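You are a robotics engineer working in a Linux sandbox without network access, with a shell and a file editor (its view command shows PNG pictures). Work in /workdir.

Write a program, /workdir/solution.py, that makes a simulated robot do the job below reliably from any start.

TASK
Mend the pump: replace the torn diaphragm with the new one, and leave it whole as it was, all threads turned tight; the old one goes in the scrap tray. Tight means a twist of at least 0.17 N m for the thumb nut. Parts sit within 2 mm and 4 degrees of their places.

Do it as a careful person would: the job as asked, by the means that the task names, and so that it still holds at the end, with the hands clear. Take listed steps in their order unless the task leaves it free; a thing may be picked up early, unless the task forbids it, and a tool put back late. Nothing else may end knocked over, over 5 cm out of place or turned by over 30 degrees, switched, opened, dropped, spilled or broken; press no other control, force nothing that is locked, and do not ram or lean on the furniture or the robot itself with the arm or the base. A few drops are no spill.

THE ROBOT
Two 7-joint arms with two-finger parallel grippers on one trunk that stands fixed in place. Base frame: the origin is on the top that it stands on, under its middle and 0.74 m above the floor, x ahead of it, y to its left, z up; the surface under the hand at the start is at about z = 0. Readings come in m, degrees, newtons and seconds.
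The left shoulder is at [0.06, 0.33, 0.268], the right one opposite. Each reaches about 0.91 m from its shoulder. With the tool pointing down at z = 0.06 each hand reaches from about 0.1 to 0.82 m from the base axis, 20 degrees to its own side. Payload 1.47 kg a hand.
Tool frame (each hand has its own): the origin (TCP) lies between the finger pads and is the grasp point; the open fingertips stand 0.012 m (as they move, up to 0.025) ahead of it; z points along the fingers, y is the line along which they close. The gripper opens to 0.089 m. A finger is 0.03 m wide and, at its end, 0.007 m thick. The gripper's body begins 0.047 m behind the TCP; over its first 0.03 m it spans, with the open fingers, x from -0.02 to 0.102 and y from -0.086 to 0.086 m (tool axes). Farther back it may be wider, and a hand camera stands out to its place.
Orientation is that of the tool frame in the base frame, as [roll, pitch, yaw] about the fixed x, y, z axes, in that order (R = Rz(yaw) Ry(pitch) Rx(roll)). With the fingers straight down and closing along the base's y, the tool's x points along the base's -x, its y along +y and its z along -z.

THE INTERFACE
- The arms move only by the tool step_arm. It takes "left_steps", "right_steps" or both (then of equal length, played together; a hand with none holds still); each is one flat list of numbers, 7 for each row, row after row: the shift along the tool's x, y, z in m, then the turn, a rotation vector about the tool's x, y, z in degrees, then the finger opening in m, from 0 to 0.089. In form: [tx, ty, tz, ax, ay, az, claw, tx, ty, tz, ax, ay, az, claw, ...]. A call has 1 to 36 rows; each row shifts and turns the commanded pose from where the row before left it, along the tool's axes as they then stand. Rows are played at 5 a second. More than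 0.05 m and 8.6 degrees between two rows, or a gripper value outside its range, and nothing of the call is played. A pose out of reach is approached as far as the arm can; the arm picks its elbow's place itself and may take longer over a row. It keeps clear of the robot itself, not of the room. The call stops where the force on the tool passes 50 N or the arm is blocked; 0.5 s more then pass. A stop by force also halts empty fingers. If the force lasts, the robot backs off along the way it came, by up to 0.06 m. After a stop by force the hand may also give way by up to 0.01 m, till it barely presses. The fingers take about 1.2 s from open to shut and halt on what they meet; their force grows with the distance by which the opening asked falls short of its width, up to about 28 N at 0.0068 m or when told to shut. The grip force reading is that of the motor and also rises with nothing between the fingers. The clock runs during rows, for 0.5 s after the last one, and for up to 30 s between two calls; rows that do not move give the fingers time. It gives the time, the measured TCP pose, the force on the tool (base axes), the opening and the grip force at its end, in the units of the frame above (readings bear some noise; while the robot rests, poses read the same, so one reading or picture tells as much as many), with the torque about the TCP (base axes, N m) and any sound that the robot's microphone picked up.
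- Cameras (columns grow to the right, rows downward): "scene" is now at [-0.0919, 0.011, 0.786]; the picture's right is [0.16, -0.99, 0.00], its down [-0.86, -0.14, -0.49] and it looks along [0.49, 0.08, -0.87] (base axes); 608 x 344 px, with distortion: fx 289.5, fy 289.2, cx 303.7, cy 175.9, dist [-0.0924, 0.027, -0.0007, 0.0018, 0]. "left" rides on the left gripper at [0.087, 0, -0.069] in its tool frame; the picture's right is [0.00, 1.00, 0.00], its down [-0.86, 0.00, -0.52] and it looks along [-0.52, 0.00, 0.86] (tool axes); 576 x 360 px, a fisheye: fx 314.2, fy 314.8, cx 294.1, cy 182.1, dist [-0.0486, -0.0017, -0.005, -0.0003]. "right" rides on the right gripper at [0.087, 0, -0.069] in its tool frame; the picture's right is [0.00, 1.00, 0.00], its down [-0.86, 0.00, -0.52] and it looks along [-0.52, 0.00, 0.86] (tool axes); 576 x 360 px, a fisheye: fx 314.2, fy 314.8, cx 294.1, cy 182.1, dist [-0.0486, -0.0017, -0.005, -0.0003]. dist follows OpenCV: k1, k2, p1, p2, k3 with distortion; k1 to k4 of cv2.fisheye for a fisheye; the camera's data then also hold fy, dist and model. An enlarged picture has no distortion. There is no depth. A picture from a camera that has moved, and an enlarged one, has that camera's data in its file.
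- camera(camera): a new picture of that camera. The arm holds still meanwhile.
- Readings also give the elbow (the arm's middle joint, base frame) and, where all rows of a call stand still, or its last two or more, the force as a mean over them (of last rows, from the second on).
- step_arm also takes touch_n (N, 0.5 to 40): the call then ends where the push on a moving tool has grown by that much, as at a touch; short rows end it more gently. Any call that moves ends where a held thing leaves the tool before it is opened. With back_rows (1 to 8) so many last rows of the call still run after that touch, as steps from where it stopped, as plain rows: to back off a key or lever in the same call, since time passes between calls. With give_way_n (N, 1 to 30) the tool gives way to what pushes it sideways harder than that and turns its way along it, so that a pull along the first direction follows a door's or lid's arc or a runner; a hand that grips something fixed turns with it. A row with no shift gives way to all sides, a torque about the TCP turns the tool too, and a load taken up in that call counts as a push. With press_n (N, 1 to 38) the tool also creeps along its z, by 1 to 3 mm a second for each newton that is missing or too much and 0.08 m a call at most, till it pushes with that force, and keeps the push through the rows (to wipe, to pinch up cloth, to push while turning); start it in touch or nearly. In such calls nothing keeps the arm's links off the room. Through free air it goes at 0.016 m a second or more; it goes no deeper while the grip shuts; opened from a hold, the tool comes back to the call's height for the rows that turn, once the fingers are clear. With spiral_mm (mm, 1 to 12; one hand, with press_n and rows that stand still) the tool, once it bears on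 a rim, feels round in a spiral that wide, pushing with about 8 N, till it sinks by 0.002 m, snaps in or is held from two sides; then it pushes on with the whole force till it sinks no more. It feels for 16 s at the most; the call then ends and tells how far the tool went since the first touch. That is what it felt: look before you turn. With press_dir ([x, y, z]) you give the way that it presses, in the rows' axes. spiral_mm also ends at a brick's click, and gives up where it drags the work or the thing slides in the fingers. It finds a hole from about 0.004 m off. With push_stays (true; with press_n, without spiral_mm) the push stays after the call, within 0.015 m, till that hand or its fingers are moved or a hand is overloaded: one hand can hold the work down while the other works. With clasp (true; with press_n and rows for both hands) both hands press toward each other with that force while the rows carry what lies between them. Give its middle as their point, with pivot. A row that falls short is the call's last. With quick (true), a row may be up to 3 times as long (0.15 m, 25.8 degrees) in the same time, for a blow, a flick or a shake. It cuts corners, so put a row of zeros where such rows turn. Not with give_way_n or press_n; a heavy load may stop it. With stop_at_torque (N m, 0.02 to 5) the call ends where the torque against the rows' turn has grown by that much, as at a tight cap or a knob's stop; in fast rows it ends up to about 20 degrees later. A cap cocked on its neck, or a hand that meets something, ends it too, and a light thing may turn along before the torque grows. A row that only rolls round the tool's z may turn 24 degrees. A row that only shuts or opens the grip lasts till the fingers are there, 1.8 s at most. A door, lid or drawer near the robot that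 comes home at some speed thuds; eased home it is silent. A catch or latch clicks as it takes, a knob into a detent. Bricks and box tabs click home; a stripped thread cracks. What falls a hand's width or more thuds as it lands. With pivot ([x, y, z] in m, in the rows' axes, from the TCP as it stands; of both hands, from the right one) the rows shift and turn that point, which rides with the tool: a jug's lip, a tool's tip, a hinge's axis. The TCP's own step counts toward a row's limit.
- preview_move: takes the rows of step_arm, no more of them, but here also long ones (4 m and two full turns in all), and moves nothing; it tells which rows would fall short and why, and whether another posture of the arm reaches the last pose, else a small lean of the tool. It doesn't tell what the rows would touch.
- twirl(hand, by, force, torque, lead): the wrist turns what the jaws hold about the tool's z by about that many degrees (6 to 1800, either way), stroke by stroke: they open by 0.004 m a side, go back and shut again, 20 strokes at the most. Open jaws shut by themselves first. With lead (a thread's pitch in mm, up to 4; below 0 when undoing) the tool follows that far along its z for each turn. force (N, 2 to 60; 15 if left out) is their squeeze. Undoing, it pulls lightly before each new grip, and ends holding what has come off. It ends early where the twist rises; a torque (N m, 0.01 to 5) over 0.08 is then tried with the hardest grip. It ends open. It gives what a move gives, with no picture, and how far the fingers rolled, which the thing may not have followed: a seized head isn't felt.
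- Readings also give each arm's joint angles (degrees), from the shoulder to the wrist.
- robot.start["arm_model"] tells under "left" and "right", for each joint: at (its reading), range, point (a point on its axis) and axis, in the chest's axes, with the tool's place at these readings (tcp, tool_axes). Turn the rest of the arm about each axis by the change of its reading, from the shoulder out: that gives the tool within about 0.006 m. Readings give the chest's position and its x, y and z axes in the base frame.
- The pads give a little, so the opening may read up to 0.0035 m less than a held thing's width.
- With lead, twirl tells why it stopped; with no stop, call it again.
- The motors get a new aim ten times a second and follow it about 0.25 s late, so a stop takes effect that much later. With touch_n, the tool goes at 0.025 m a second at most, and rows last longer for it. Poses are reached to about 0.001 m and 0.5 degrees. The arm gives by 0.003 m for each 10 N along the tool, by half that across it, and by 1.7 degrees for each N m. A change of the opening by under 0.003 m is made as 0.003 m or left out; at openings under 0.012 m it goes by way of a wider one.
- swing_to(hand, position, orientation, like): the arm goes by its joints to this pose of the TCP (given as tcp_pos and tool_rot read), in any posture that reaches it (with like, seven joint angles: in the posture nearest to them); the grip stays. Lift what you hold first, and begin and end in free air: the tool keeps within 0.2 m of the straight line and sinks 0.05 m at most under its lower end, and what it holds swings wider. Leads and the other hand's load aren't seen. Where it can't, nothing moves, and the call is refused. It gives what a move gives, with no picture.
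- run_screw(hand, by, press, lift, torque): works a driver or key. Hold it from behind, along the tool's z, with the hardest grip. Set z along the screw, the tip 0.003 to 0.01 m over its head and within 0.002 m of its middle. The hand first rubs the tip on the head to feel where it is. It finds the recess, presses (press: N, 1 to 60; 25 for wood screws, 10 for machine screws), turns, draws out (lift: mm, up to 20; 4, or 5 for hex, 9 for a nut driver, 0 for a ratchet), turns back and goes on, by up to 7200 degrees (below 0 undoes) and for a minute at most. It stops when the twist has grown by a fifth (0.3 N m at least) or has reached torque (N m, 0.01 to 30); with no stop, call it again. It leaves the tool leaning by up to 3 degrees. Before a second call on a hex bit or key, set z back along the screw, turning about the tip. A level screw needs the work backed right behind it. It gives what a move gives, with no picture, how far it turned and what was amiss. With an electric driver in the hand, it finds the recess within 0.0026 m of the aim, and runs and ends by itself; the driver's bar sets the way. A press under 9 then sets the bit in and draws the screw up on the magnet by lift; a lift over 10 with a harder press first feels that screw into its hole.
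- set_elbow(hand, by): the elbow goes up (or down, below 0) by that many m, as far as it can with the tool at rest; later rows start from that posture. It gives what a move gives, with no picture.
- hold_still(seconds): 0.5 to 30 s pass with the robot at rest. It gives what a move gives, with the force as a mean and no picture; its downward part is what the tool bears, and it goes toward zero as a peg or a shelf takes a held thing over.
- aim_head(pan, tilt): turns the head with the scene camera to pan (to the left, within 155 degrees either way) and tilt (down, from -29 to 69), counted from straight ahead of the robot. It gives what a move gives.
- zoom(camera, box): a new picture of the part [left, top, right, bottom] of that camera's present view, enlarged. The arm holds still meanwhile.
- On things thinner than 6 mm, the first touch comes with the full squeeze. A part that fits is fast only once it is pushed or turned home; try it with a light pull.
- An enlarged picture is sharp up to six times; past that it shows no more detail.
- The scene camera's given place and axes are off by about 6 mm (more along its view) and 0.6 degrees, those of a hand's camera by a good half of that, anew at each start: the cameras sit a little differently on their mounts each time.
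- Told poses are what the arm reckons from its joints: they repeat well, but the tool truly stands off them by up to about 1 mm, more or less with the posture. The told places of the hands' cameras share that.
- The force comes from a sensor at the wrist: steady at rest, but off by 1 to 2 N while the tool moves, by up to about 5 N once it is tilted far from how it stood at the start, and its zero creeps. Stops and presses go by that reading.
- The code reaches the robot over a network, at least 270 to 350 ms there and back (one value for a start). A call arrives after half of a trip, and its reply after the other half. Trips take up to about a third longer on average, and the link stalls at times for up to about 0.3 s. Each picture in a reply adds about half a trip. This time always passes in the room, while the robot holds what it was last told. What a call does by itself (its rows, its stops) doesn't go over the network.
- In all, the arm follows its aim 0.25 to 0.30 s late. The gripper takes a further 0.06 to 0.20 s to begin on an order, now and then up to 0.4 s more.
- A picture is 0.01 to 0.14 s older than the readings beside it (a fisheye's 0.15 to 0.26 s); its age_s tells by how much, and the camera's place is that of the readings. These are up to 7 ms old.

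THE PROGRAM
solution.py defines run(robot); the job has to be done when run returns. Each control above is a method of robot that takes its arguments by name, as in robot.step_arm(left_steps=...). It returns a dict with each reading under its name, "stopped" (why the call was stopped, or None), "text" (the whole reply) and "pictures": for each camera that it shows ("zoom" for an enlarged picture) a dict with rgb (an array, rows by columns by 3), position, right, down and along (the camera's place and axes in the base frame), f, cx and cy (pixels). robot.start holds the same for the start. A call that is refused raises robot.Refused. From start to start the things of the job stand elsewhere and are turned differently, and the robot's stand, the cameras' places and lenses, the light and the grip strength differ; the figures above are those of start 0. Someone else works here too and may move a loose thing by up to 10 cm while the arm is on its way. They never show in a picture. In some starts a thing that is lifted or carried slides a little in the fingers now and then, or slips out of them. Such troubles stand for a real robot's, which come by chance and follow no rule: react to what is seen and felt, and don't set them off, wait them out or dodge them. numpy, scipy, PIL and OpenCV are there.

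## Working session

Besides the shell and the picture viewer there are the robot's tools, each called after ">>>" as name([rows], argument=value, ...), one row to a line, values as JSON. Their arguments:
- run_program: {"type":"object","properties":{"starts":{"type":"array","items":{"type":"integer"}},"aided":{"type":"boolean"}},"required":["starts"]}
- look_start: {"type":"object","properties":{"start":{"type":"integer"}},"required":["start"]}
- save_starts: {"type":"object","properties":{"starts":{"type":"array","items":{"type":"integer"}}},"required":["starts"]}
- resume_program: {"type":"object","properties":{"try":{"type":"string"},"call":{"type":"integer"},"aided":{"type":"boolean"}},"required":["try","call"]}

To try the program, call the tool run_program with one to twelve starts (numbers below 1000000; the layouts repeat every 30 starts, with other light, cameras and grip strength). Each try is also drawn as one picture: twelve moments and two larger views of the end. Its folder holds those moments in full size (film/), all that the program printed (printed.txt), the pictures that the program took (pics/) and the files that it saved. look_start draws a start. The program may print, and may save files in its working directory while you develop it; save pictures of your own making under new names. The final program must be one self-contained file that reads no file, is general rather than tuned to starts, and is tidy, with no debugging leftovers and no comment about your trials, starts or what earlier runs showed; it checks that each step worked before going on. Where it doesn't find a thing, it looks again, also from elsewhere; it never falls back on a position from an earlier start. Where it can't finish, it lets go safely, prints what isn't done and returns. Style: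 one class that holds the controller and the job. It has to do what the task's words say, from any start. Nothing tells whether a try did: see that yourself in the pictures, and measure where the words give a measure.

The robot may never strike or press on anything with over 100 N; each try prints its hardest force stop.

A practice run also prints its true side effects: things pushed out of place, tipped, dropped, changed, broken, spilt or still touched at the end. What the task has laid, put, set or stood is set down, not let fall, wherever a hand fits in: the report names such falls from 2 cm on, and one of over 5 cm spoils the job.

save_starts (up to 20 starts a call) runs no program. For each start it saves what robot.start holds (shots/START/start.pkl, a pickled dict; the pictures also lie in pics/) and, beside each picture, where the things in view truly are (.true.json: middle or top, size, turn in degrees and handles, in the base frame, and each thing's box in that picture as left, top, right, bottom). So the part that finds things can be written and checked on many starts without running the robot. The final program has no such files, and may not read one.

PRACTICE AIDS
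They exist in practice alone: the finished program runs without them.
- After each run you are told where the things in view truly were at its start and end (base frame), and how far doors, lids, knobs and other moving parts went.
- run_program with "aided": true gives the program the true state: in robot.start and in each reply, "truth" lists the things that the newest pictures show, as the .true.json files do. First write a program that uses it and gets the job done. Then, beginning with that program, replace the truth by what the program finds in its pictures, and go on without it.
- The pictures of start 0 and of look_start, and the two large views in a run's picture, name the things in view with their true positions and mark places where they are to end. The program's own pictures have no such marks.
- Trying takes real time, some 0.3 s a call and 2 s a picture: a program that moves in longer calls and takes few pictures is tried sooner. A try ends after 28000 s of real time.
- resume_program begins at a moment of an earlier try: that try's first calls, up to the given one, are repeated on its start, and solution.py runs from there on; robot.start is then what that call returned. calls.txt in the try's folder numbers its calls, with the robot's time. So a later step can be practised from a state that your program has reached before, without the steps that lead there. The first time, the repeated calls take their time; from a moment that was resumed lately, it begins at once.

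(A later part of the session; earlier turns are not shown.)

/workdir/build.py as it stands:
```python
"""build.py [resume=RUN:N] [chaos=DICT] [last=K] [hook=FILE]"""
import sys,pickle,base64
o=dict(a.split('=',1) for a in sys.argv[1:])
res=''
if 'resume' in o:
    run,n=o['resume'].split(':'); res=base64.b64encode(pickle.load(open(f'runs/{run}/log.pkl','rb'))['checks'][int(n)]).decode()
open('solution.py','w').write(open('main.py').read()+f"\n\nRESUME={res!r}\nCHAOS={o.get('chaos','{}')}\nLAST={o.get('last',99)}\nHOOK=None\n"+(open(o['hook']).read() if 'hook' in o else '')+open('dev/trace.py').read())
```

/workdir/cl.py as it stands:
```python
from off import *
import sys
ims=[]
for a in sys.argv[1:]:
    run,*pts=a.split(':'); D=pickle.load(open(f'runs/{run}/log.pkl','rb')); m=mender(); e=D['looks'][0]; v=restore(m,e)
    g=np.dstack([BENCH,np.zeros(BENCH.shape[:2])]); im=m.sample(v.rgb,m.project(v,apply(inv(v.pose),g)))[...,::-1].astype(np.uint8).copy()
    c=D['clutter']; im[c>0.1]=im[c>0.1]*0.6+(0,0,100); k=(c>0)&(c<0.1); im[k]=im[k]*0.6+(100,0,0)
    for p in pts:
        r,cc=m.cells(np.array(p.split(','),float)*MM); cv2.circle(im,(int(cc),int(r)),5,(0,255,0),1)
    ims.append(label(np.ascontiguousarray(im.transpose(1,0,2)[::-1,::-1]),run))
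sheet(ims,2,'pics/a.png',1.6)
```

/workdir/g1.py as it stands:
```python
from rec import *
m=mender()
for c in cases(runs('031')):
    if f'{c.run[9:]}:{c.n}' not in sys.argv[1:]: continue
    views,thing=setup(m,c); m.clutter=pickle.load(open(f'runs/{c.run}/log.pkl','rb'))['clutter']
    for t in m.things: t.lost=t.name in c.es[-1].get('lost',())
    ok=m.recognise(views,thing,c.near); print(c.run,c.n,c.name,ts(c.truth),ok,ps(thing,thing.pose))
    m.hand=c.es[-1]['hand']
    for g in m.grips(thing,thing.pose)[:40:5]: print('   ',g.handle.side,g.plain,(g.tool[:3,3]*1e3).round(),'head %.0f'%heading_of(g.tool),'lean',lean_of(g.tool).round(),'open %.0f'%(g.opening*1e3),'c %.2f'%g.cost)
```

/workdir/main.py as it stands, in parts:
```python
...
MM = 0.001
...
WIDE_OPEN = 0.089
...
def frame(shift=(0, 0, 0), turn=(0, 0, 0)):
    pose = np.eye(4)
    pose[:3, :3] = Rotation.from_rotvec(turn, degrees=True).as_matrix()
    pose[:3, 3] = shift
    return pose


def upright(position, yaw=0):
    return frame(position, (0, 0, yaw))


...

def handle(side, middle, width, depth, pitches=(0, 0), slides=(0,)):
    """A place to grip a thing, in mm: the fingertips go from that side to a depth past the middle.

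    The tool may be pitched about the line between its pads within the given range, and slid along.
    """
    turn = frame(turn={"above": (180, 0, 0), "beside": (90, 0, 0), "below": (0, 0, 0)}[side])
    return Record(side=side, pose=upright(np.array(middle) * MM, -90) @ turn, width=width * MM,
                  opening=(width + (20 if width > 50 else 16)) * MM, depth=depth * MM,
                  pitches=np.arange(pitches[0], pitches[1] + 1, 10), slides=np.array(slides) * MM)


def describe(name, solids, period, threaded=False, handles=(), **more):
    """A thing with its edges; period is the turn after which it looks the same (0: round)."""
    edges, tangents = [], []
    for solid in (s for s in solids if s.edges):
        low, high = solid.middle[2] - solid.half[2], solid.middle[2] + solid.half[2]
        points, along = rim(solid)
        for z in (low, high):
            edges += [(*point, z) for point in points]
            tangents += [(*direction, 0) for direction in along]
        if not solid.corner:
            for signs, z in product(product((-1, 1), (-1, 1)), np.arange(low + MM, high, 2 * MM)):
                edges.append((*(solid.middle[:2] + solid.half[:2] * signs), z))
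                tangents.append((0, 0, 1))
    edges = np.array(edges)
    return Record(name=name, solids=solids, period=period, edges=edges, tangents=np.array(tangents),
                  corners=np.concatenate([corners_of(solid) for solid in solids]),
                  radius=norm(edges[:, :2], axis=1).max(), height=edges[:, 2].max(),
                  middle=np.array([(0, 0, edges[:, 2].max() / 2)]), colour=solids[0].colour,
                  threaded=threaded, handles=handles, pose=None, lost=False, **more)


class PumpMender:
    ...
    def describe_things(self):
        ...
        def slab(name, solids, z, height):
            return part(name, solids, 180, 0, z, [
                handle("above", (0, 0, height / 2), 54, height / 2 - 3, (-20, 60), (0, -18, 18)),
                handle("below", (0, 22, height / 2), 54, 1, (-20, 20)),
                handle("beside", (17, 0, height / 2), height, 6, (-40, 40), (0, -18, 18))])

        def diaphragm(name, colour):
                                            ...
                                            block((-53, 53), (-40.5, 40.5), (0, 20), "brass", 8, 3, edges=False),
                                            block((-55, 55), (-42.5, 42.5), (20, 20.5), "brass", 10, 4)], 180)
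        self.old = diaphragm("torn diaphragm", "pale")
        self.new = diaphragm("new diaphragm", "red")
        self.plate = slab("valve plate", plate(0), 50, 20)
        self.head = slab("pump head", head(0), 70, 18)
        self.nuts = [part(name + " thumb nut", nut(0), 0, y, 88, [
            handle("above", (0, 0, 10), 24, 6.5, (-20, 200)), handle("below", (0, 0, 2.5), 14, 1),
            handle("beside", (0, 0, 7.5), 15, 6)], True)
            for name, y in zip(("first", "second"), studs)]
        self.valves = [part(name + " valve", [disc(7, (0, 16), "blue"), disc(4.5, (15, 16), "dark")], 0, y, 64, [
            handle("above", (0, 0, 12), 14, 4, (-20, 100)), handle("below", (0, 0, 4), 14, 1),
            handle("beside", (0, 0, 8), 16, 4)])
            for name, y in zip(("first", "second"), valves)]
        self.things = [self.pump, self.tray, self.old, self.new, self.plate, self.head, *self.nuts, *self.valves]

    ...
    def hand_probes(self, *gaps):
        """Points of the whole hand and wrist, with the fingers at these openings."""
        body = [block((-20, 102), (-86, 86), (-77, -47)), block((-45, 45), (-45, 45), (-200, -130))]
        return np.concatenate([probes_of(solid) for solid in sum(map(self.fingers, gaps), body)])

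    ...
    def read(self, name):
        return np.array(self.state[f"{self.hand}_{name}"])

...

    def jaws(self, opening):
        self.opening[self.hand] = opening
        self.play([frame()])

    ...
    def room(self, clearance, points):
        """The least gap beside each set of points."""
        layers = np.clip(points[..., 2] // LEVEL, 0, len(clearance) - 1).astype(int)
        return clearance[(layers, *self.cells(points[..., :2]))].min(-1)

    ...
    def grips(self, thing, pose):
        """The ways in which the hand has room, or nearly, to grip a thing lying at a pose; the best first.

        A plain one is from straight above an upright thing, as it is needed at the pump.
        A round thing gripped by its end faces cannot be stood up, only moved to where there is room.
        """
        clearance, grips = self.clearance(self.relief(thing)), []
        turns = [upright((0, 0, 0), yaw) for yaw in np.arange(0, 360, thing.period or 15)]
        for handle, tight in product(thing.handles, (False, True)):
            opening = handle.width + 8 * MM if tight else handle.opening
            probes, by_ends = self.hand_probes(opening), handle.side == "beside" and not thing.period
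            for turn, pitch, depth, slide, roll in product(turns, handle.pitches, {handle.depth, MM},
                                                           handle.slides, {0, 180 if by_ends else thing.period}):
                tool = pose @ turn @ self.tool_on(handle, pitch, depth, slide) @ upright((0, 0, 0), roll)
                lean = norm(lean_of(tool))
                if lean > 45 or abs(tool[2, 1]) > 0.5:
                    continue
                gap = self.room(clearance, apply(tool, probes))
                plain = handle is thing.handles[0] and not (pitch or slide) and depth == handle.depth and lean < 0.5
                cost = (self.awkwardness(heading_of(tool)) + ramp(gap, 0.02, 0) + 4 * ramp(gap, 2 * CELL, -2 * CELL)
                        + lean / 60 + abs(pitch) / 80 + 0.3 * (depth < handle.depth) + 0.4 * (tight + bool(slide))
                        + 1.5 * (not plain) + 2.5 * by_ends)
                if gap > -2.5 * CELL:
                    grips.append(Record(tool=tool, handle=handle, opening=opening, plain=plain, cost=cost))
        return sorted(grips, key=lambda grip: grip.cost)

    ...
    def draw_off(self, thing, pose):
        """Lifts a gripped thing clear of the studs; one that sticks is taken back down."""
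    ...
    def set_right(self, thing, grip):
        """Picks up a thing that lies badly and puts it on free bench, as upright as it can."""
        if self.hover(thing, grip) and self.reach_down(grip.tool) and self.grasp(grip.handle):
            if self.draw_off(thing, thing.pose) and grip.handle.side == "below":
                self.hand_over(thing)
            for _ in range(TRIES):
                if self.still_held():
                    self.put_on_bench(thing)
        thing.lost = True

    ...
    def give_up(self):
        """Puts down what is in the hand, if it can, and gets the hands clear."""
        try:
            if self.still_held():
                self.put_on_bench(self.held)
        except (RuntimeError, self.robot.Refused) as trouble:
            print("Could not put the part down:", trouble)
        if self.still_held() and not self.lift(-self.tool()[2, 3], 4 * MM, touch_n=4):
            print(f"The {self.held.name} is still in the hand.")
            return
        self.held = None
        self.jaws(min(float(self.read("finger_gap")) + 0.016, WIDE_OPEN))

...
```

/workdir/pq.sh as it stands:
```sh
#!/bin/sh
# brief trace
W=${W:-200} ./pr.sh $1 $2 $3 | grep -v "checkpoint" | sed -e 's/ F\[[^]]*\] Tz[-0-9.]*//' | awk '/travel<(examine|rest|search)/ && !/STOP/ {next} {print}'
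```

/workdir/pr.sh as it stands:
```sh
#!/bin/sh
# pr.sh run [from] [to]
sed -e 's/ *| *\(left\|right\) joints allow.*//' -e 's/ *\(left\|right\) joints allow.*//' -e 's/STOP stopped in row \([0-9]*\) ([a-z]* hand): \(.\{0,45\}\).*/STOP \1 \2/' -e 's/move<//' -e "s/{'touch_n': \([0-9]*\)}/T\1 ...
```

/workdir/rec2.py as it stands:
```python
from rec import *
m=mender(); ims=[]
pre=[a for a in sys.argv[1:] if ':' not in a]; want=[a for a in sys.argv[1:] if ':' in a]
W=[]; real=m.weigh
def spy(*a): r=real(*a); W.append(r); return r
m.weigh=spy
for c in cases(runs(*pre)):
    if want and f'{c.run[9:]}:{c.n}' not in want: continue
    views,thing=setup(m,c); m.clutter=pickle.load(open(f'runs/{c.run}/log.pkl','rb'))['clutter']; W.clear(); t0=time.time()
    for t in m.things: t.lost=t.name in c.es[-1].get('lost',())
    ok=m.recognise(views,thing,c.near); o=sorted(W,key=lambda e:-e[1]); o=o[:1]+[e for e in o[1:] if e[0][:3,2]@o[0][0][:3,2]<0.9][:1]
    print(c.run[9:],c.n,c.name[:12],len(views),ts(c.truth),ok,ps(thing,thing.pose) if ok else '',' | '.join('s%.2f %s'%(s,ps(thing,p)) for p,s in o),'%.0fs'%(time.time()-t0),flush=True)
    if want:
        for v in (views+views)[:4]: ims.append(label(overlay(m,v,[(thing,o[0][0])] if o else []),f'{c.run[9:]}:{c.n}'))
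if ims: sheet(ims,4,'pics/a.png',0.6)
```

>>> run_program(starts=[100,101,102,103,104,105,106,107,108,109], aided=true)

```text
start 100: the program ran to its end; ended at 624 s after 280 calls; force stops 0; side effects: none; picture: runs/034_start100/film.png
truly, at the start (base frame, m): new diaphragm middle [0.293, 0.128, 0.007], turned -47.0 degrees; valve plate middle [0.298, -0.08, 0.06], turned -90.0 degrees; pump head middle [0.298, -0.08, 0.079], turned -90.0 degrees; thumb nut middle [0.298, -0.051, 0.095], turned -90.0 degrees; thumb nut middle [0.298, -0.109, 0.095], turned -90.0 degrees; scrap tray top [0.368, -0.225, 0.004], turned -90.0 degrees; pump leaflet middle [0.598, -0.009, 0.133], turned -92.0 degrees; scrap tray middle [0.368, -0.225, 0.011], turned -90.0 degrees; knurled nut middle [0.318, 0.222, 0.014], turned -90.0 degrees; small fan middle [0.418, 0.295, 0.008], turned -90.0 degrees; knurled nut middle [0.258, 0.222, 0.014], turned -90.0 degrees
truly, at the end (base frame, m): new diaphragm middle [0.232, 0.117, 0.007], turned -44.0 degrees; valve plate middle [0.299, -0.08, 0.06], turned -90.0 degrees; pump head middle [0.394, 0.088, 0.009], turned -90.0 degrees; pump valve middle [0.298, -0.068, 0.072], turned -90.0 degrees; pump valve middle [0.298, -0.091, 0.072], turned -90.0 degrees; thumb nut middle [0.262, -0.189, 0.008], turned -58.0 degrees; thumb nut middle [0.298, 0.028, 0.008], turned -22.0 degrees; scrap tray top [0.368, -0.225, 0.004], turned -90.0 degrees; mainboard test stand middle [0.308, 0.49, 0.021], turned -90.0 degrees; graphics card middle [0.462, 0.523, 0.04], turned -90.0 degrees; processor middle [0.468, 0.419, 0.021], turned -90.0 degrees; heat sink middle [0.288, 0.293, 0.019], turned -90.0 degrees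; small fan middle [0.418, 0.295, 0.008], turned -90.0 degrees; knurled nut middle [0.318, 0.222, 0.014], turned -90.0 degrees; knurled nut middle [0.258, 0.222, 0.014], turned -90.0 degrees; mainboard leaflet middle [0.622, 0.49, 0.133], turned -90.0 degrees
CHAOS drop of first thumb nut in step 1 at call 77
The first thumb nut has left the fingers.
CHAOS drop of second thumb nut in step 2 at call 199
The second thumb nut has left the fingers.
CHAOS drop of pump head in step 3 at call 249
The pump head has left the fingers.
The pump is mended.

start 101: the program ran to its end; ended at 805 s after 366 calls; force stops 0; side effects: none; picture: runs/034_start101/film.png
truly, at the start (base frame, m): new diaphragm middle [0.218, 0.161, 0.007], turned 177.0 degrees; valve plate middle [0.248, -0.03, 0.06], turned -90.0 degrees; pump head middle [0.248, -0.03, 0.079], turned -90.0 degrees; thumb nut middle [0.248, -0.001, 0.095], turned -90.0 degrees; thumb nut middle [0.248, -0.059, 0.095], turned -90.0 degrees; scrap tray top [0.318, -0.175, 0.004], turned -90.0 degrees; pump leaflet middle [0.563, -0.125, 0.133], turned -91.0 degrees; scrap tray middle [0.318, -0.175, 0.011], turned -90.0 degrees; knurled nut middle [0.268, 0.272, 0.014], turned -90.0 degrees; knurled nut middle [0.208, 0.272, 0.014], turned -90.0 degrees
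truly, at the end (base frame, m): new diaphragm middle [0.218, 0.161, 0.007], turned 177.0 degrees; valve plate middle [0.247, -0.03, 0.06], turned -90.0 degrees; pump head middle [0.391, 0.198, 0.009], turned -120.0 degrees; pump valve middle [0.248, -0.018, 0.072], turned -90.0 degrees; pump valve middle [0.247, -0.041, 0.072], turned -90.0 degrees; thumb nut middle [0.295, 0.162, 0.008], turned 22.0 degrees; thumb nut middle [0.249, 0.079, 0.008], turned 166.0 degrees; scrap tray top [0.318, -0.175, 0.004], turned -90.0 degrees; processor middle [0.418, 0.469, 0.021], turned -90.0 degrees; small fan middle [0.368, 0.345, 0.008], turned -90.0 degrees; graphics card middle [0.412, 0.573, 0.04], turned -90.0 degrees; heat sink middle [0.238, 0.343, 0.019], turned -90.0 degrees; knurled nut middle [0.268, 0.272, 0.014], turned -90.0 degrees; mainboard test stand middle [0.258, 0.54, 0.021], turned -90.0 degrees; mainboard leaflet middle [0.571, 0.54, 0.133], turned -90.0 degrees; knurled nut middle [0.208, 0.272, 0.014], turned -90.0 degrees
CHAOS drop of first thumb nut in step 1 at call 76
The first thumb nut has left the fingers.
CHAOS drop of second thumb nut in step 2 at call 174
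The second thumb nut has left the fingers.
The second thumb nut has left the fingers.
The second thumb nut has left the fingers.
CHAOS drop of pump head in step 3 at call 297
The pump head has left the fingers.
The pump is mended.

start 102: the program ran to its end; ended at 609 s after 278 calls; force stops 0; side effects: none; picture: runs/034_start102/film.png
truly, at the start (base frame, m): new diaphragm middle [0.147, -0.024, 0.007], turned 39.0 degrees; valve plate middle [0.248, -0.08, 0.06], turned -90.0 degrees; pump head middle [0.248, -0.08, 0.079], turned -90.0 degrees; thumb nut middle [0.248, -0.051, 0.095], turned -90.0 degrees; thumb nut middle [0.248, -0.109, 0.095], turned -90.0 degrees; scrap tray top [0.318, -0.225, 0.004], turned -90.0 degrees; pump leaflet middle [0.549, -0.138, 0.133], turned -90.0 degrees; knurled nut middle [0.268, 0.222, 0.014], turned -90.0 degrees; knurled nut middle [0.208, 0.222, 0.014], turned -90.0 degrees; small fan middle [0.368, 0.295, 0.008], turned -90.0 degrees; scrap tray middle [0.318, -0.225, 0.011], turned -90.0 degrees; heat sink middle [0.238, 0.293, 0.019], turned -90.0 degrees
truly, at the end (base frame, m): new diaphragm middle [0.147, -0.024, 0.007], turned 39.0 degrees; valve plate middle [0.248, -0.08, 0.06], turned -90.0 degrees; pump head middle [0.368, 0.064, 0.009], turned -60.0 degrees; thumb nut middle [0.223, 0.077, 0.008], turned 122.0 degrees; thumb nut middle [0.271, 0.028, 0.008], turned 142.0 degrees; scrap tray top [0.318, -0.225, 0.004], turned -90.0 degrees; graphics card middle [0.412, 0.523, 0.04], turned -90.0 degrees; processor middle [0.418, 0.419, 0.021], turned -90.0 degrees; mainboard test stand middle [0.258, 0.49, 0.021], turned -90.0 degrees; mainboard leaflet middle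 [0.572, 0.49, 0.133], turned -90.0 degrees; small fan middle [0.368, 0.295, 0.008], turned -90.0 degrees; heat sink middle [0.238, 0.293, 0.019], turned -90.0 degrees; knurled nut middle [0.268, 0.222, 0.014], turned -90.0 degrees; scrap tray middle [0.318, -0.225, 0.011], turned -90.0 degrees; knurled nut middle [0.208, 0.222, 0.014], turned -90.0 degrees; pump leaflet middle [0.549, -0.138, 0.133], turned -90.0 degrees
CHAOS drop of first thumb nut in step 1 at call 77
The first thumb nut has left the fingers.
CHAOS drop of second thumb nut in step 2 at call 156
The second thumb nut has left the fingers.
The second thumb nut has left the fingers.
CHAOS drop of pump head in step 3 at call 247
The pump head has left the fingers.
The pump is mended.

start 103: the program ran to its end; ended at 624 s after 287 calls; force stops 0; side effects: none; picture: runs/034_start103/film.png
truly, at the start (base frame, m): new diaphragm middle [0.329, 0.095, 0.007], turned 42.0 degrees; valve plate middle [0.298, -0.03, 0.06], turned -90.0 degrees; pump head middle [0.298, -0.03, 0.079], turned -90.0 degrees; thumb nut middle [0.298, -0.001, 0.095], turned -90.0 degrees; thumb nut middle [0.298, -0.059, 0.095], turned -90.0 degrees; scrap tray top [0.368, -0.175, 0.004], turned -90.0 degrees; pump leaflet middle [0.555, 0.037, 0.133], turned -87.0 degrees; knurled nut middle [0.318, 0.272, 0.014], turned -90.0 degrees; scrap tray middle [0.368, -0.175, 0.011], turned -90.0 degrees; knurled nut middle [0.258, 0.272, 0.014], turned -90.0 degrees; small fan middle [0.418, 0.345, 0.008], turned -90.0 degrees; heat sink middle [0.288, 0.343, 0.019], turned -90.0 degrees
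truly, at the end (base frame, m): new diaphragm middle [0.329, 0.095, 0.007], turned 42.0 degrees; valve plate middle [0.298, -0.03, 0.06], turned -90.0 degrees; pump head middle [0.238, -0.163, 0.009], turned -90.0 degrees; thumb nut middle [0.286, 0.162, 0.008], turned 129.0 degrees; thumb nut middle [0.25, 0.078, 0.008], turned 43.0 degrees; scrap tray top [0.368, -0.175, 0.004], turned -90.0 degrees; heat sink middle [0.288, 0.343, 0.019], turned -90.0 degrees; processor middle [0.468, 0.469, 0.021], turned -90.0 degrees; small fan middle [0.418, 0.345, 0.008], turned -90.0 degrees; mainboard test stand middle [0.308, 0.54, 0.021], turned -90.0 degrees; knurled nut middle [0.318, 0.272, 0.014], turned -90.0 degrees; graphics card middle [0.462, 0.573, 0.04], turned -90.0 degrees; knurled nut middle [0.258, 0.272, 0.014], turned -90.0 degrees; mainboard leaflet middle [0.621, 0.54, 0.133], turned -90.0 degrees; scrap tray middle [0.368, -0.175, 0.011], turned -90.0 degrees
CHAOS drop of first thumb nut in step 1 at call 76
The first thumb nut has left the fingers.
CHAOS drop of second thumb nut in step 2 at call 155
The second thumb nut has left the fingers.
CHAOS drop of pump head in step 3 at call 203
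The pump head has left the fingers.
The pump is mended.

start 104: the program ran to its end; ended at 795 s after 350 calls; force stops 0; side effects: none; picture: runs/034_start104/film.png
truly, at the start (base frame, m): new diaphragm middle [0.341, 0.071, 0.007], turned 82.0 degrees; valve plate middle [0.298, -0.08, 0.06], turned -90.0 degrees; pump head middle [0.298, -0.08, 0.079], turned -90.0 degrees; thumb nut middle [0.298, -0.051, 0.095], turned -90.0 degrees; thumb nut middle [0.298, -0.109, 0.095], turned -90.0 degrees; scrap tray top [0.188, 0.022, 0.004], turned -159.0 degrees; pump leaflet middle [0.564, -0.061, 0.133], turned -80.0 degrees; knurled nut middle [0.318, 0.222, 0.014], turned -90.0 degrees; knurled nut middle [0.258, 0.222, 0.014], turned -90.0 degrees; scrap tray middle [0.188, 0.022, 0.011], turned -159.0 degrees; heat sink middle [0.288, 0.293, 0.019], turned -90.0 degrees; small fan middle [0.418, 0.295, 0.008], turned -90.0 degrees
truly, at the end (base frame, m): new diaphragm middle [0.341, 0.071, 0.007], turned 82.0 degrees; valve plate middle [0.298, -0.08, 0.06], turned -90.0 degrees; pump head middle [0.298, -0.222, 0.009], turned -120.0 degrees; pump valve middle [0.298, -0.068, 0.072], turned -90.0 degrees; pump valve middle [0.298, -0.091, 0.072], turned -90.0 degrees; thumb nut middle [0.202, -0.104, 0.008], turned 22.0 degrees; thumb nut middle [0.274, 0.113, 0.008], turned 8.0 degrees; scrap tray top [0.188, 0.022, 0.004], turned -159.0 degrees; mainboard test stand middle [0.308, 0.49, 0.021], turned -90.0 degrees; graphics card middle [0.462, 0.523, 0.04], turned -90.0 degrees; processor middle [0.468, 0.419, 0.021], turned -90.0 degrees; heat sink middle [0.288, 0.293, 0.019], turned -90.0 degrees; small fan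 middle [0.418, 0.295, 0.008], turned -90.0 degrees; knurled nut middle [0.318, 0.222, 0.014], turned -90.0 degrees; knurled nut middle [0.258, 0.222, 0.014], turned -90.0 degrees; mainboard leaflet middle [0.622, 0.49, 0.133], turned -90.0 degrees
CHAOS drop of first thumb nut in step 1 at call 76
The first thumb nut has left the fingers.
CHAOS drop of second thumb nut in step 2 at call 218
The second thumb nut has left the fingers.
CHAOS drop of pump head in step 3 at call 310
The pump head has left the fingers.
The pump is mended.

start 105: the program ran to its end; ended at 570 s after 255 calls; force stops 0; side effects: none; picture: runs/034_start105/film.png
truly, at the start (base frame, m): new diaphragm middle [0.271, -0.058, 0.007], turned -147.0 degrees; valve plate middle [0.298, 0.07, 0.06], turned -90.0 degrees; pump head middle [0.298, 0.07, 0.079], turned -90.0 degrees; thumb nut middle [0.298, 0.099, 0.095], turned -90.0 degrees; thumb nut middle [0.298, 0.041, 0.095], turned -90.0 degrees; scrap tray top [0.368, -0.075, 0.004], turned -90.0 degrees; scrap tray middle [0.368, -0.075, 0.011], turned -90.0 degrees; pump leaflet middle [0.57, 0.038, 0.133], turned -96.0 degrees; knurled nut middle [0.318, 0.372, 0.014], turned -90.0 degrees; knurled nut middle [0.258, 0.372, 0.014], turned -90.0 degrees; heat sink middle [0.288, 0.443, 0.019], turned -90.0 degrees
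truly, at the end (base frame, m): new diaphragm middle [0.271, -0.058, 0.007], turned -147.0 degrees; valve plate middle [0.298, 0.07, 0.06], turned -90.0 degrees; pump head middle [0.418, 0.298, 0.009], turned 90.0 degrees; thumb nut middle [0.298, 0.19, 0.008], turned 148.0 degrees; thumb nut middle [0.322, 0.262, 0.008], turned 130.0 degrees; scrap tray top [0.368, -0.075, 0.004], turned -90.0 degrees; knurled nut middle [0.318, 0.372, 0.014], turned -90.0 degrees; heat sink middle [0.288, 0.443, 0.019], turned -90.0 degrees; knurled nut middle [0.258, 0.372, 0.014], turned -90.0 degrees; small fan middle [0.418, 0.445, 0.008], turned -90.0 degrees; processor middle [0.468, 0.569, 0.021], turned -90.0 degrees; mainboard test stand middle [0.308, 0.64, 0.021], turned -90.0 degrees; graphics card middle [0.462, 0.673, 0.04], turned -90.0 degrees; mainboard leaflet middle [0.621, 0.64, 0.133], turned -90.0 degrees
CHAOS drop of first thumb nut in step 1 at call 76
The first thumb nut has left the fingers.
CHAOS drop of second thumb nut in step 2 at call 152
The second thumb nut has left the fingers.
CHAOS drop of pump head in step 3 at call 200
The pump head has left the fingers.
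The pump is mended.

start 106: the program ran to its end; ended at 657 s after 287 calls; force stops 0; side effects: none; picture: runs/034_start106/film.png
truly, at the start (base frame, m): new diaphragm middle [0.399, 0.211, 0.007], turned 34.0 degrees; valve plate middle [0.298, 0.07, 0.06], turned -90.0 degrees; pump head middle [0.298, 0.07, 0.079], turned -90.0 degrees; thumb nut middle [0.298, 0.099, 0.095], turned -90.0 degrees; thumb nut middle [0.298, 0.041, 0.095], turned -90.0 degrees; scrap tray top [0.368, -0.075, 0.004], turned -90.0 degrees; knurled nut middle [0.318, 0.372, 0.014], turned -90.0 degrees; scrap tray middle [0.368, -0.075, 0.011], turned -90.0 degrees; pump leaflet middle [0.591, -0.007, 0.133], turned -93.0 degrees; knurled nut middle [0.258, 0.372, 0.014], turned -90.0 degrees; small fan middle [0.418, 0.445, 0.008], turned -90.0 degrees; heat sink middle [0.288, 0.443, 0.019], turned -90.0 degrees
truly, at the end (base frame, m): new diaphragm middle [0.399, 0.211, 0.007], turned 34.0 degrees; valve plate middle [0.298, 0.07, 0.06], turned -90.0 degrees; pump head middle [0.178, 0.106, 0.009], turned -60.0 degrees; pump valve middle [0.298, 0.082, 0.072], turned -90.0 degrees; pump valve middle [0.298, 0.059, 0.072], turned -90.0 degrees; thumb nut middle [0.299, 0.178, 0.008], turned 122.0 degrees; thumb nut middle [0.262, -0.039, 0.008], turned 12.0 degrees; scrap tray top [0.368, -0.075, 0.004], turned -90.0 degrees; knurled nut middle [0.318, 0.372, 0.014], turned -90.0 degrees; heat sink middle [0.288, 0.443, 0.019], turned -90.0 degrees; knurled nut middle [0.258, 0.372, 0.014], turned -90.0 degrees; small fan middle [0.418, 0.445, 0.008], turned -90.0 degrees; processor middle [0.468, 0.569, 0.021], turned -90.0 degrees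; mainboard test stand middle [0.308, 0.64, 0.021], turned -90.0 degrees; graphics card middle [0.462, 0.673, 0.04], turned -90.0 degrees; mainboard leaflet middle [0.621, 0.64, 0.133], turned -90.0 degrees
CHAOS drop of first thumb nut in step 1 at call 76
The first thumb nut has left the fingers.
CHAOS drop of second thumb nut in step 2 at call 156
The second thumb nut has left the fingers.
CHAOS drop of pump head in step 3 at call 204
The pump head has left the fingers.
The pump is mended.

start 107: the program ran to its end; ended at 513 s after 234 calls; force stops 0; side effects: none; picture: runs/034_start107/film.png
truly, at the start (base frame, m): new diaphragm middle [0.1, -0.072, 0.007], turned -80.0 degrees; valve plate middle [0.248, -0.13, 0.06], turned -90.0 degrees; pump head middle [0.248, -0.13, 0.079], turned -90.0 degrees; thumb nut middle [0.248, -0.101, 0.095], turned -90.0 degrees; thumb nut middle [0.248, -0.159, 0.095], turned -90.0 degrees; scrap tray top [0.244, -0.255, 0.004], turned -166.0 degrees; pump leaflet middle [0.529, -0.248, 0.133], turned -101.0 degrees; scrap tray middle [0.244, -0.255, 0.011], turned -166.0 degrees; knurled nut middle [0.268, 0.172, 0.014], turned -90.0 degrees; small fan middle [0.368, 0.245, 0.008], turned -90.0 degrees
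truly, at the end (base frame, m): new diaphragm middle [0.1, -0.072, 0.007], turned -80.0 degrees; valve plate middle [0.248, -0.131, 0.06], turned -89.0 degrees; pump head middle [0.188, 0.074, 0.009], turned 90.0 degrees; pump valve middle [0.248, -0.119, 0.072], turned -89.0 degrees; pump valve middle [0.248, -0.142, 0.072], turned -90.0 degrees; thumb nut middle [0.32, -0.021, 0.008], turned 44.0 degrees; thumb nut middle [0.247, -0.022, 0.008], turned 100.0 degrees; scrap tray top [0.244, -0.255, 0.004], turned -166.0 degrees; graphics card middle [0.412, 0.473, 0.04], turned -90.0 degrees; processor middle [0.418, 0.369, 0.021], turned -90.0 degrees; mainboard test stand middle [0.258, 0.44, 0.021], turned -90.0 degrees; mainboard leaflet middle [0.572, 0.44, 0.133], turned -90.0 degrees; pump leaflet middle [0.529, -0.248, 0.133], turned -101.0 degrees; small fan middle [0.368, 0.245, 0.008], turned -90.0 degrees; heat sink middle [0.238, 0.243, 0.019], turned -90.0 degrees; scrap tray middle [0.244, -0.255, 0.011], turned -166.0 degrees
CHAOS drop of first thumb nut in step 1 at call 78
The first thumb nut has left the fingers.
CHAOS drop of second thumb nut in step 2 at call 157
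The second thumb nut has left the fingers.
CHAOS drop of pump head in step 3 at call 203
The pump head has left the fingers.
The pump is mended.

start 108: the program ran to its end; ended at 842 s after 370 calls; force stops 0; side effects: none; picture: runs/034_start108/film.png
truly, at the start (base frame, m): new diaphragm middle [0.213, -0.161, 0.007], turned 25.0 degrees; valve plate middle [0.248, -0.03, 0.06], turned -90.0 degrees; pump head middle [0.248, -0.03, 0.079], turned -90.0 degrees; thumb nut middle [0.248, -0.001, 0.095], turned -90.0 degrees; thumb nut middle [0.248, -0.059, 0.095], turned -90.0 degrees; scrap tray top [0.164, 0.054, 0.004], turned -120.0 degrees; pump leaflet middle [0.547, 0.02, 0.133], turned -95.0 degrees; knurled nut middle [0.268, 0.272, 0.014], turned -90.0 degrees; knurled nut middle [0.208, 0.272, 0.014], turned -90.0 degrees; scrap tray middle [0.164, 0.054, 0.011], turned -120.0 degrees; small fan middle [0.368, 0.345, 0.008], turned -90.0 degrees; heat sink middle [0.238, 0.343, 0.019], turned -90.0 degrees
truly, at the end (base frame, m): new diaphragm middle [0.214, -0.161, 0.007], turned 22.0 degrees; valve plate middle [0.248, -0.03, 0.06], turned -90.0 degrees; pump head middle [0.308, -0.221, 0.009], turned 90.0 degrees; pump valve middle [0.248, -0.018, 0.072], turned -90.0 degrees; pump valve middle [0.248, -0.041, 0.072], turned -90.0 degrees; thumb nut middle [0.248, 0.162, 0.008], turned -177.0 degrees; thumb nut middle [0.284, 0.079, 0.008], turned -157.0 degrees; scrap tray top [0.164, 0.054, 0.004], turned -120.0 degrees; processor middle [0.418, 0.469, 0.021], turned -90.0 degrees; small fan middle [0.368, 0.345, 0.008], turned -90.0 degrees; graphics card middle [0.412, 0.573, 0.04], turned -90.0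 degrees; heat sink middle [0.238, 0.343, 0.019], turned -90.0 degrees; knurled nut middle [0.268, 0.272, 0.014], turned -90.0 degrees; mainboard test stand middle [0.258, 0.54, 0.021], turned -90.0 degrees; mainboard leaflet middle [0.571, 0.54, 0.133], turned -90.0 degrees; knurled nut middle [0.208, 0.272, 0.014], turned -90.0 degrees
CHAOS drop of first thumb nut in step 1 at call 76
The first thumb nut has left the fingers.
CHAOS drop of second thumb nut in step 2 at call 217
The second thumb nut has left the fingers.
CHAOS drop of pump head in step 3 at call 333
The pump head has left the fingers.
The pump is mended.

start 109: the program ran to its end; ended at 613 s after 273 calls; force stops 0; side effects: none; picture: runs/034_start109/film.png
truly, at the start (base frame, m): new diaphragm middle [0.076, 0.121, 0.007], turned -94.0 degrees; valve plate middle [0.248, 0.02, 0.06], turned -90.0 degrees; pump head middle [0.248, 0.02, 0.079], turned -90.0 degrees; thumb nut middle [0.248, 0.049, 0.095], turned -90.0 degrees; thumb nut middle [0.248, -0.009, 0.095], turned -90.0 degrees; scrap tray top [0.318, -0.125, 0.004], turned -90.0 degrees; pump leaflet middle [0.487, 0.029, 0.133], turned -90.0 degrees; scrap tray middle [0.318, -0.125, 0.011], turned -90.0 degrees; knurled nut middle [0.268, 0.322, 0.014], turned -90.0 degrees; small fan middle [0.368, 0.395, 0.008], turned -90.0 degrees; knurled nut middle [0.208, 0.322, 0.014], turned -90.0 degrees; heat sink middle [0.238, 0.393, 0.019], turned -90.0 degrees; processor middle [0.418, 0.519, 0.021], turned -90.0 degrees
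truly, at the end (base frame, m): new diaphragm middle [0.076, 0.121, 0.007], turned -94.0 degrees; valve plate middle [0.248, 0.02, 0.06], turned -90.0 degrees; pump head middle [0.388, 0.028, 0.027], turned -90.0 degrees; pump valve middle [0.248, 0.032, 0.072], turned -90.0 degrees; pump valve middle [0.248, 0.009, 0.072], turned -90.0 degrees; thumb nut middle [0.212, -0.112, 0.008], turned 113.0 degrees; thumb nut middle [0.248, 0.128, 0.008], turned -56.0 degrees; scrap tray top [0.318, -0.125, 0.004], turned -90.0 degrees; small fan middle [0.368, 0.395, 0.008], turned -90.0 degrees; heat sink middle [0.238, 0.393, 0.019], turned -90.0 degrees; knurled nut middle [0.268, 0.322, 0.014], turned -90.0 degrees; processor middle [0.418, 0.519, 0.021], turned -90.0 degrees; knurled nut middle [0.208, 0.322, 0.014], turned -90.0 degrees; graphics card middle [0.412, 0.623, 0.04], turned -90.0 degrees; mainboard test stand middle [0.258, 0.59, 0.021], turned -90.0 degrees; mainboard leaflet middle [0.572, 0.59, 0.133], turned -90.0 degrees
CHAOS drop of first thumb nut in step 1 at call 76
The first thumb nut has left the fingers.
CHAOS drop of second thumb nut in step 2 at call 190
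The second thumb nut has left the fingers.
CHAOS drop of pump head in step 3 at call 235
The pump head has left the fingers.
Stopped: no hand can get at the pump head. Not done: take off the pump head; take off the valve plate; lay the torn diaphragm in the tray; fit the new diaphragm; fit the valve plate; fit the pump head; screw on the first thumb nut; screw on the second thumb nut
```

```bash
cd /workdir && cat > pz.sh <<'E'
#!/bin/sh
# very brief trace: pz.sh run from to keep
./pq.sh $1 $2 $3 | grep -v "look examine\|travel<\(wide\|likely\|exam\|rest\|<list\)\|jaws<travel" | sed -E "s/ (pump_[a-z]*|valve_pla|thumb_nut|new_diaph|torn_diap|scrap_tra)\(([^)]*)\)/ \1{\2}/g; s/ ${4:-XXX}\{([^}]*)\}/ T(\1)/g; s/ [a-z_]*\{[^}]*\}//g" | cut -c1-${C:-170}
E
chmod +x pz.sh; ./pz.sh 034_start109 235 280 pump_head; ./pz.sh 034_start101 174 262 thumb_nut | grep -v "travel<hover\|look likely"
```

```text
235  503.0 l travel<carry_over<put_on_bench (256.2 49.2 149.6 y-98.0 t0.1) g0.0/23 w-49  STOP CHAOS 
### The pump head has left the fingers.
236  505.2 l jaws<let_go<still_held (256.1 49.3 149.5 y-98.0 t0.1) g73.5/0 w-49   
240 look wide_views<likely_places<search
      recognise pump head views 4 near [305. -12.  13.] False  [16.3s]
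257 look wide_views<likely_places<search T(388 28 27 y-90 t51) thumb_nut(212 -
      recognise pump head views 4 near [377.  24.   9.] True ('(394.8 27.7 21.7 y-0.0 t50.5)', array([388.,  28.,  27.])) [16.6s]
      grips pump head 0  [0.5s]
      grips pump head 0  [0.5s]
      grips pump head 0  [0.5s]
      grips pump head 0  [0.5s]
### Stopped: no hand can get at the pump head. Not done: take off the pump head; take off the valve plate; lay the torn diaphragm in the tray; fit the new diaphragm; fit 
273  613.3 r jaws<give_up (328.6 -420.0 348.9 y109.8 t0.1) g88.9/0 w90   
174  382.1 r travel<carry_over<put_on_bench (262.5 38.0 149.8 y-179.7 t0.2) g0.0/21 w116  STOP CHAOS 
### The second thumb nut has left the fingers.
175  383.7 r jaws<let_go<still_held (262.5 38.0 149.8 y-179.7 t0.2) g40.0/0 w116   
179 look wide_views<likely_places<search T(292 90 8 y-89 t180) T(249 79 8 y166 t0)
      recognise second thumb nut views 4 near [290.  90.   8.] True ('(291.7 89.9 15.0 y-179.9 t180.0)', array([292.,  90.,   8.])) [7.7s]
195  428.9 r rest<use_hand_for<take (329.4 -419.7 349.8 y109.9 t0.3) g88.8/0 w97 {'hand': 'right', 'position': [0.33, -0.42, 0.35], 'orientation': [180.0, 0.0, 109.999999
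      grips second thumb nut 130 below (291.7 89.9 36.9 y15.1 t180.0) c=1.87 below (291.7 89.9 36.9 y30.1 t180.0) c=1.93 [0.8s]
200  440.4 r reach_down<set_right<take (291.3 90.4 64.8 y15.1 t0.1) g30.0/0 w-54   
201  442.7 r reach_down<set_right<take (291.8 89.7 37.2 y15.1 t0.1) g30.0/0 w-55 T5  
202  444.6 r jaws<grasp<set_right (291.7 89.8 37.3 y15.1 t0.4) g13.5/28 w-56   
      hold in_hand (-0.1 -0.1 22.3 y-165.0 t0.4) c=1.00 [0.0s]
203  449.9 r lift<draw_off<set_right (292.3 89.5 149.8 y15.1 t0.4) g13.5/28 w-49 T10  
204  451.6 r travel<hand_over<set_right (292.4 89.1 249.4 y15.1 t0.2) g13.5/27 w-46   J[37, 1, 24, 112, 0, 66, 46] E0.56 
205  456.7 r travel<hand_over<set_right (330.2 -0.1 340.3 y89.9 t90.0) g13.5/28 w136   J[61, -32, -34, 156, 98, 56, -136] E0.54 
207  462.3 l travel<hand_over<set_right (330.0 116.4 339.1 y-89.7 t90.5) g40.0/0 w-130   J[9, -30, -16, 160, 81, 88, -130] E0.55 
208  466.2 l hand_over<set_right<take (330.3 56.4 340.5 y-89.9 t90.4) g40.0/0 w-130 T5  J[16, -30, -7, 159, 93, 81, -130] E0.55 
209  467.8 l jaws<grasp<hand_over (330.3 56.3 340.0 y-90.2 t90.4) g24.0/28 w-131   J[16, -30, -7, 160, 94, 81, -131] E0.55 
210  469.3 r jaws<withdraw<hand_over (331.0 -0.2 340.9 y90.0 t90.0) g29.2/0 w135   J[61, -32, -34, 156, 98, 56, -135] E0.54 
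211  471.0 r withdraw<hand_over<set_right (330.5 -120.2 340.3 y89.9 t90.0) g29.2/0 w124   J[44, -45, -46, 161, 70, 66, -124] E0.50 
      hold in_hand (-0.2 -0.2 34.2 y164.6 t179.9) c=1.00 [0.0s]
      free_place (176.0 78.3 0.0 y-74.6 t0.0) [1.6s]
215  482.5 l travel<carry_over<put_on_bench (330.8 57.0 340.0 y-90.3 t0.3) g24.0/28 w-59   
216  488.0 l travel<carry_over<put_on_bench (176.0 78.6 249.9 y89.8 t0.1) g23.2/28 w98   
217  490.2 l travel<carry_over<put_on_bench (176.1 78.6 74.8 y89.9 t0.1) g0.0/12 w100  STOP 6 the held thing left the tool; the commanded p
### The second thumb nut has left the fingers.
218  492.1 l jaws<let_go<still_held (176.1 78.5 74.8 y89.9 t0.1) g40.0/0 w100   
219  493.1 l jaws<let_go<take (176.1 78.5 74.8 y89.9 t0.1) g40.0/0 w100   
223 look wide_views<likely_places<search T(177 81 8 y-157 t0) T(249 79 8 y166 t0)
      recognise second thumb nut views 4 near [176.  78.   8.] True ('(177.0 80.0 0.0 y-0.2 t0.0)', array([177.,  80.,   8.])) [7.6s]
      grips second thumb nut 225 above* (177.0 80.0 28.9 y74.8 t180.0) c=0.25 above* (177.0 80.0 28.9 y74.8 t180.0) c=0.65 [0.7s]
242 look take_from_bench<take<bring T(177 81 8 y-157 t0)
      home_in second thumb nut (177.0 80.0 0.0 y0.0 t0.0) -> (176.9 79.8 0.0 y0.0 t0.0) a=0.59 [0.0s]
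      home_in second thumb nut (181.7 87.8 0.0 y0.0 t0.0) -> (181.8 87.8 0.0 y0.0 t0.0) a=0.13 [0.0s]
      home_in second thumb nut (172.3 87.8 0.0 y0.0 t0.0) -> (172.8 88.3 0.0 y0.0 t0.0) a=0.13 [0.0s]
      find second thumb nut True (176.9 79.8 0.0 y0.0 t0.0) [0.1s]
243  542.5 l reach_down<take_from_bench<take (176.8 80.6 64.3 y74.7 t0.2) g40.0/0 w98   
244  545.4 l reach_down<take_from_bench<take (176.9 79.9 29.7 y74.7 t0.4) g40.0/0 w107 T5  
245  547.1 l jaws<grasp<take_from_bench (177.0 79.8 29.7 y75.2 t0.4) g24.8/28 w108   
247 look take_from_bench<take<bring T(177 81 8 y-157 t0)
      home_in second thumb nut (176.9 79.8 0.0 y0.0 t0.0) -> (176.9 79.7 0.0 y0.0 t0.0) a=0.74 [0.0s]
      hold in_hand (-0.3 0.1 29.7 y75.2 t179.6) c=0.74 [0.0s]
      free_place (295.6 161.2 0.0 y-165.2 t0.0) [1.6s]
249  552.7 l travel<carry_over<put_on_bench (176.3 80.4 149.4 y75.2 t0.5) g24.8/28 w109   
250  557.7 l travel<carry_over<put_on_bench (296.3 160.2 150.4 y-90.3 t0.7) g24.8/28 w-55   
251  559.2 l travel<carry_over<put_on_bench (295.6 161.7 69.7 y-90.2 t0.6) g24.8/28 w-55   
252  560.7 l lower_onto<set_down<put_on_bench (295.9 160.8 53.5 y-89.7 t0.5) g0.0/15 w-54 T4 STOP 5 the held thing left the tool; the commanded p
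      lower_onto 23.8 mm [0.0s]
### The second thumb nut has left the fingers.
253  562.4 l jaws<let_go<still_held (295.9 160.8 53.4 y-89.8 t0.6) g40.0/0 w-54   
257 look wide_views<likely_places<search T(295 163 8 y21 t0) T(249 79 8 y166 t0)
```

```bash
cd /workdir && sed -i "s/runs('031')/runs('03')/" g1.py && python rec2.py 034_start109 $(grep "look examine" runs/034_start109/trace.txt | tail -1 | awk '{print "109:"$1}') | cut -c1-200; cp pics/a.png pics/b.png; python cl.py 034_start109:388,28; python - <<'E'
import cv2,numpy as np
a=cv2.imread('pics/a.png')[:,:640]; b=cv2.imread('pics/b.png'); h=max(a.shape[0],b.shape[0])
cv2.imwrite('pics/a.png',np.hstack([np.pad(x,((0,h-x.shape[0]),(0,0),(0,0))) for x in (b,a)]))
E
```

```text
109 270 pump head 4 (388 28 27 y-90 t51) True (388 28 27 y-0 t50) s1.13 (388 28 26 y180 t50) | s0.00 (385 27 32 y177 t17) 16s
```

View /workdir/pics/a.png

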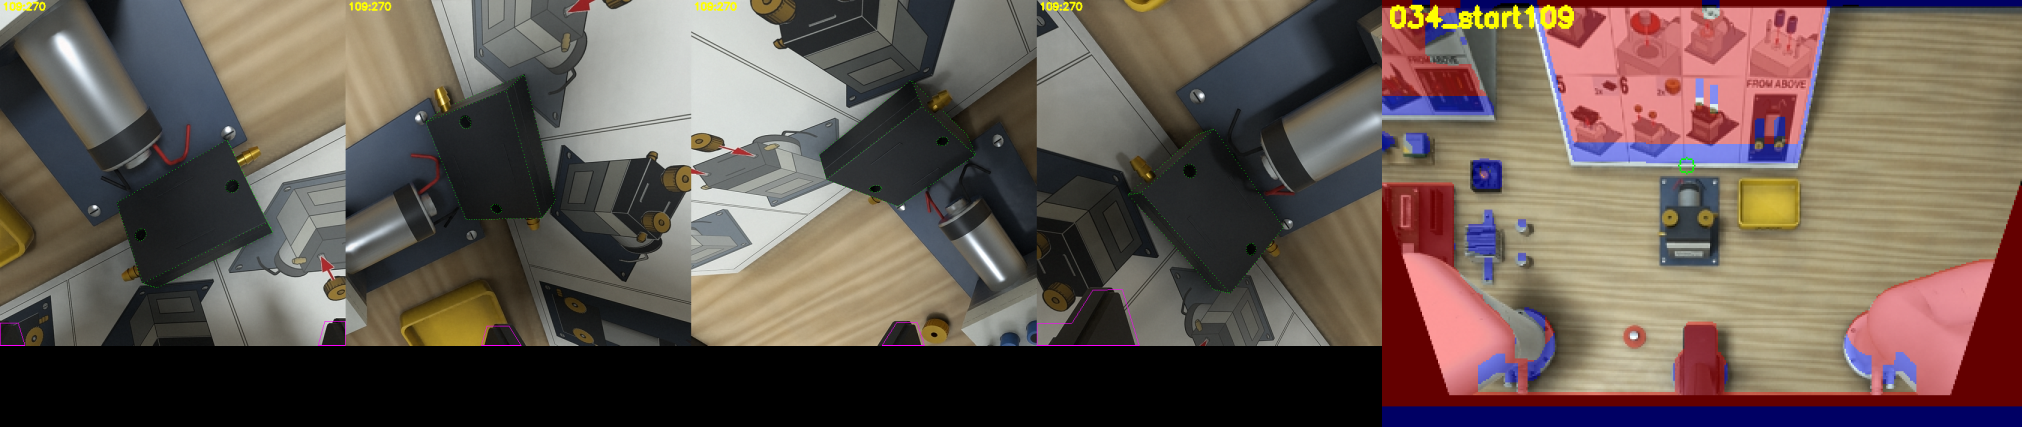

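```bash
cd /workdir && python - <<'E'
s=open('main.py').read()
def rep(a,b):
    global s
    assert s.count(a)==1,(s.count(a),a)
    s=s.replace(a,b)
a=s.index('def handle(side'); b=s.index('def describe(name')
s=s[:a]+'''def handle(side, middle, width, depth, pitches=(0, 0), slides=(0,), yaw=-90, makeshift=False):
    """A place to grip a thing, in mm: the fingertips go from that side to a depth past the middle.

    The tool may be pitched about the line between its pads within the given range, and slid along.
    A makeshift handle only serves to get the thing out of a tight spot.
    """
    turn = frame(turn={"above": (180, 0, 0), "beside": (90, 0, 0), "below": (0, 0, 0)}[side])
    return Record(side=side, pose=upright(np.array(middle) * MM, yaw) @ turn, width=width * MM, depth=depth * MM,
                  opening=min((width + (20 if width > 50 else 16)) * MM, WIDE_OPEN), makeshift=makeshift,
                  pitches=np.arange(pitches[0], pitches[1] + 1, 10), slides=np.array(slides) * MM)


'''+s[b:]
rep('''handle("beside", (0, 0, 7.5), 15, 6)], True)''','''handle("beside", (0, 0, 7.5), 15, 6, makeshift=True)], True)''')
rep('''handle("beside", (0, 0, 8), 16, 4)])''','''handle("beside", (0, 0, 8), 16, 4, makeshift=True)])''')
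rep('''                handle("beside", (17, 0, height / 2), height, 6, (-40, 40), (0, -18, 18))])
''','''                handle("beside", (17, 0, height / 2), height, 6, (-40, 40), (0, -18, 18)),
                handle("above", (0, 0, height - 4), 74, 1, (-20, 20), yaw=0, makeshift=True),
                handle("below", (0, 0, 4), 74, 1, (-20, 20), yaw=0, makeshift=True)])
''')
rep('''        A round thing gripped by its end faces cannot be stood up, only moved to where there is room.
''','')
rep('''            probes, by_ends = self.hand_probes(opening), handle.side == "beside" and not thing.period
            for turn, pitch, depth, slide, roll in product(turns, handle.pitches, {handle.depth, MM},
                                                           handle.slides, {0, 180 if by_ends else thing.period}):
''','''            probes, rolls = self.hand_probes(opening), {0, 180 if handle.makeshift else thing.period}
            for turn, pitch, depth, slide, roll in product(turns, handle.pitches, {handle.depth, MM},
                                                           handle.slides, rolls):
''')
rep('2.5 * by_ends','2.5 * handle.makeshift')
rep('''            if self.draw_off(thing, thing.pose) and grip.handle.side == "below":
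''','''            if self.draw_off(thing, thing.pose) and grip.handle.side == "below" and not grip.handle.makeshift:
''')
rep('''    def jaws(self, opening):
        self.opening[self.hand] = opening
''','''    def jaws(self, opening):
        self.opening[self.hand] = min(opening, WIDE_OPEN)
''')
rep('''        self.jaws(min(float(self.read("finger_gap")) + 0.016, WIDE_OPEN))''','''        self.jaws(float(self.read("finger_gap")) + 0.016)''')
open('main.py','w').write(s)
E
python g1.py 109:270; grep checkpoint runs/034_start109/trace.txt | tail -1
```

```text
034_start109 270 pump head (388 28 27 y-90 t51) True (388 28 27 y-0 t50)
    above False [373.  28.  43.] head -0 lean [  0. -40.   0.] open 89 c 5.76
    above False [373.  28.  43.] head -0 lean [  0. -40.   0.] open 82 c 6.31
    checkpoint 236 step 3
```

```bash
cd /workdir && python build.py resume=034_start109:236 last=3
```

```text
(no output)
```

>>> resume_program(try="034_start109", call=236, aided=true)

```text
start 109: the program ran to its end; ended at 734 s after 89 calls; force stops 0; side effects: none; picture: runs/035_start109/film.png
truly, at the start (base frame, m): new diaphragm middle [0.076, 0.121, 0.007], turned -94.0 degrees; valve plate middle [0.248, 0.02, 0.06], turned -90.0 degrees; pump head middle [0.248, 0.02, 0.079], turned -90.0 degrees; thumb nut middle [0.248, 0.049, 0.095], turned -90.0 degrees; thumb nut middle [0.248, -0.009, 0.095], turned -90.0 degrees; scrap tray top [0.318, -0.125, 0.004], turned -90.0 degrees; pump leaflet middle [0.487, 0.029, 0.133], turned -90.0 degrees; scrap tray middle [0.318, -0.125, 0.011], turned -90.0 degrees; knurled nut middle [0.268, 0.322, 0.014], turned -90.0 degrees; small fan middle [0.368, 0.395, 0.008], turned -90.0 degrees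; knurled nut middle [0.208, 0.322, 0.014], turned -90.0 degrees; heat sink middle [0.238, 0.393, 0.019], turned -90.0 degrees; processor middle [0.418, 0.519, 0.021], turned -90.0 degrees
truly, at the end (base frame, m): new diaphragm middle [0.076, 0.121, 0.007], turned -94.0 degrees; valve plate middle [0.248, 0.02, 0.06], turned -90.0 degrees; pump head middle [0.309, 0.224, 0.009], turned 120.0 degrees; pump valve middle [0.248, 0.032, 0.072], turned -90.0 degrees; pump valve middle [0.248, 0.009, 0.072], turned -90.0 degrees; thumb nut middle [0.212, -0.112, 0.008], turned 113.0 degrees; thumb nut middle [0.248, 0.128, 0.008], turned -56.0 degrees; scrap tray top [0.318, -0.125, 0.004], turned -90.0 degrees; small fan middle [0.368, 0.395, 0.008], turned -90.0 degrees; heat sink middle [0.238, 0.393, 0.019], turned -90.0 degrees; knurled nut middle [0.268, 0.322, 0.014], turned -90.0 degrees; processor middle [0.418, 0.519, 0.021], turned -90.0 degrees; knurled nut middle [0.208, 0.322, 0.014], turned -90.0 degrees; graphics card middle [0.412, 0.623, 0.04], turned -90.0 degrees; mainboard test stand middle [0.258, 0.59, 0.021], turned -90.0 degrees; mainboard leaflet middle [0.572, 0.59, 0.133], turned -90.0 degrees
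The pump is mended.
```

```bash
cd /workdir && cp main.py main_v7.py && python build.py chaos="{'p':0.55,1:0,2:0,3:0,4:0.1,7:0.1,'way':(0.03,0.22),'seed':3}"
```

```text
(no output)
```

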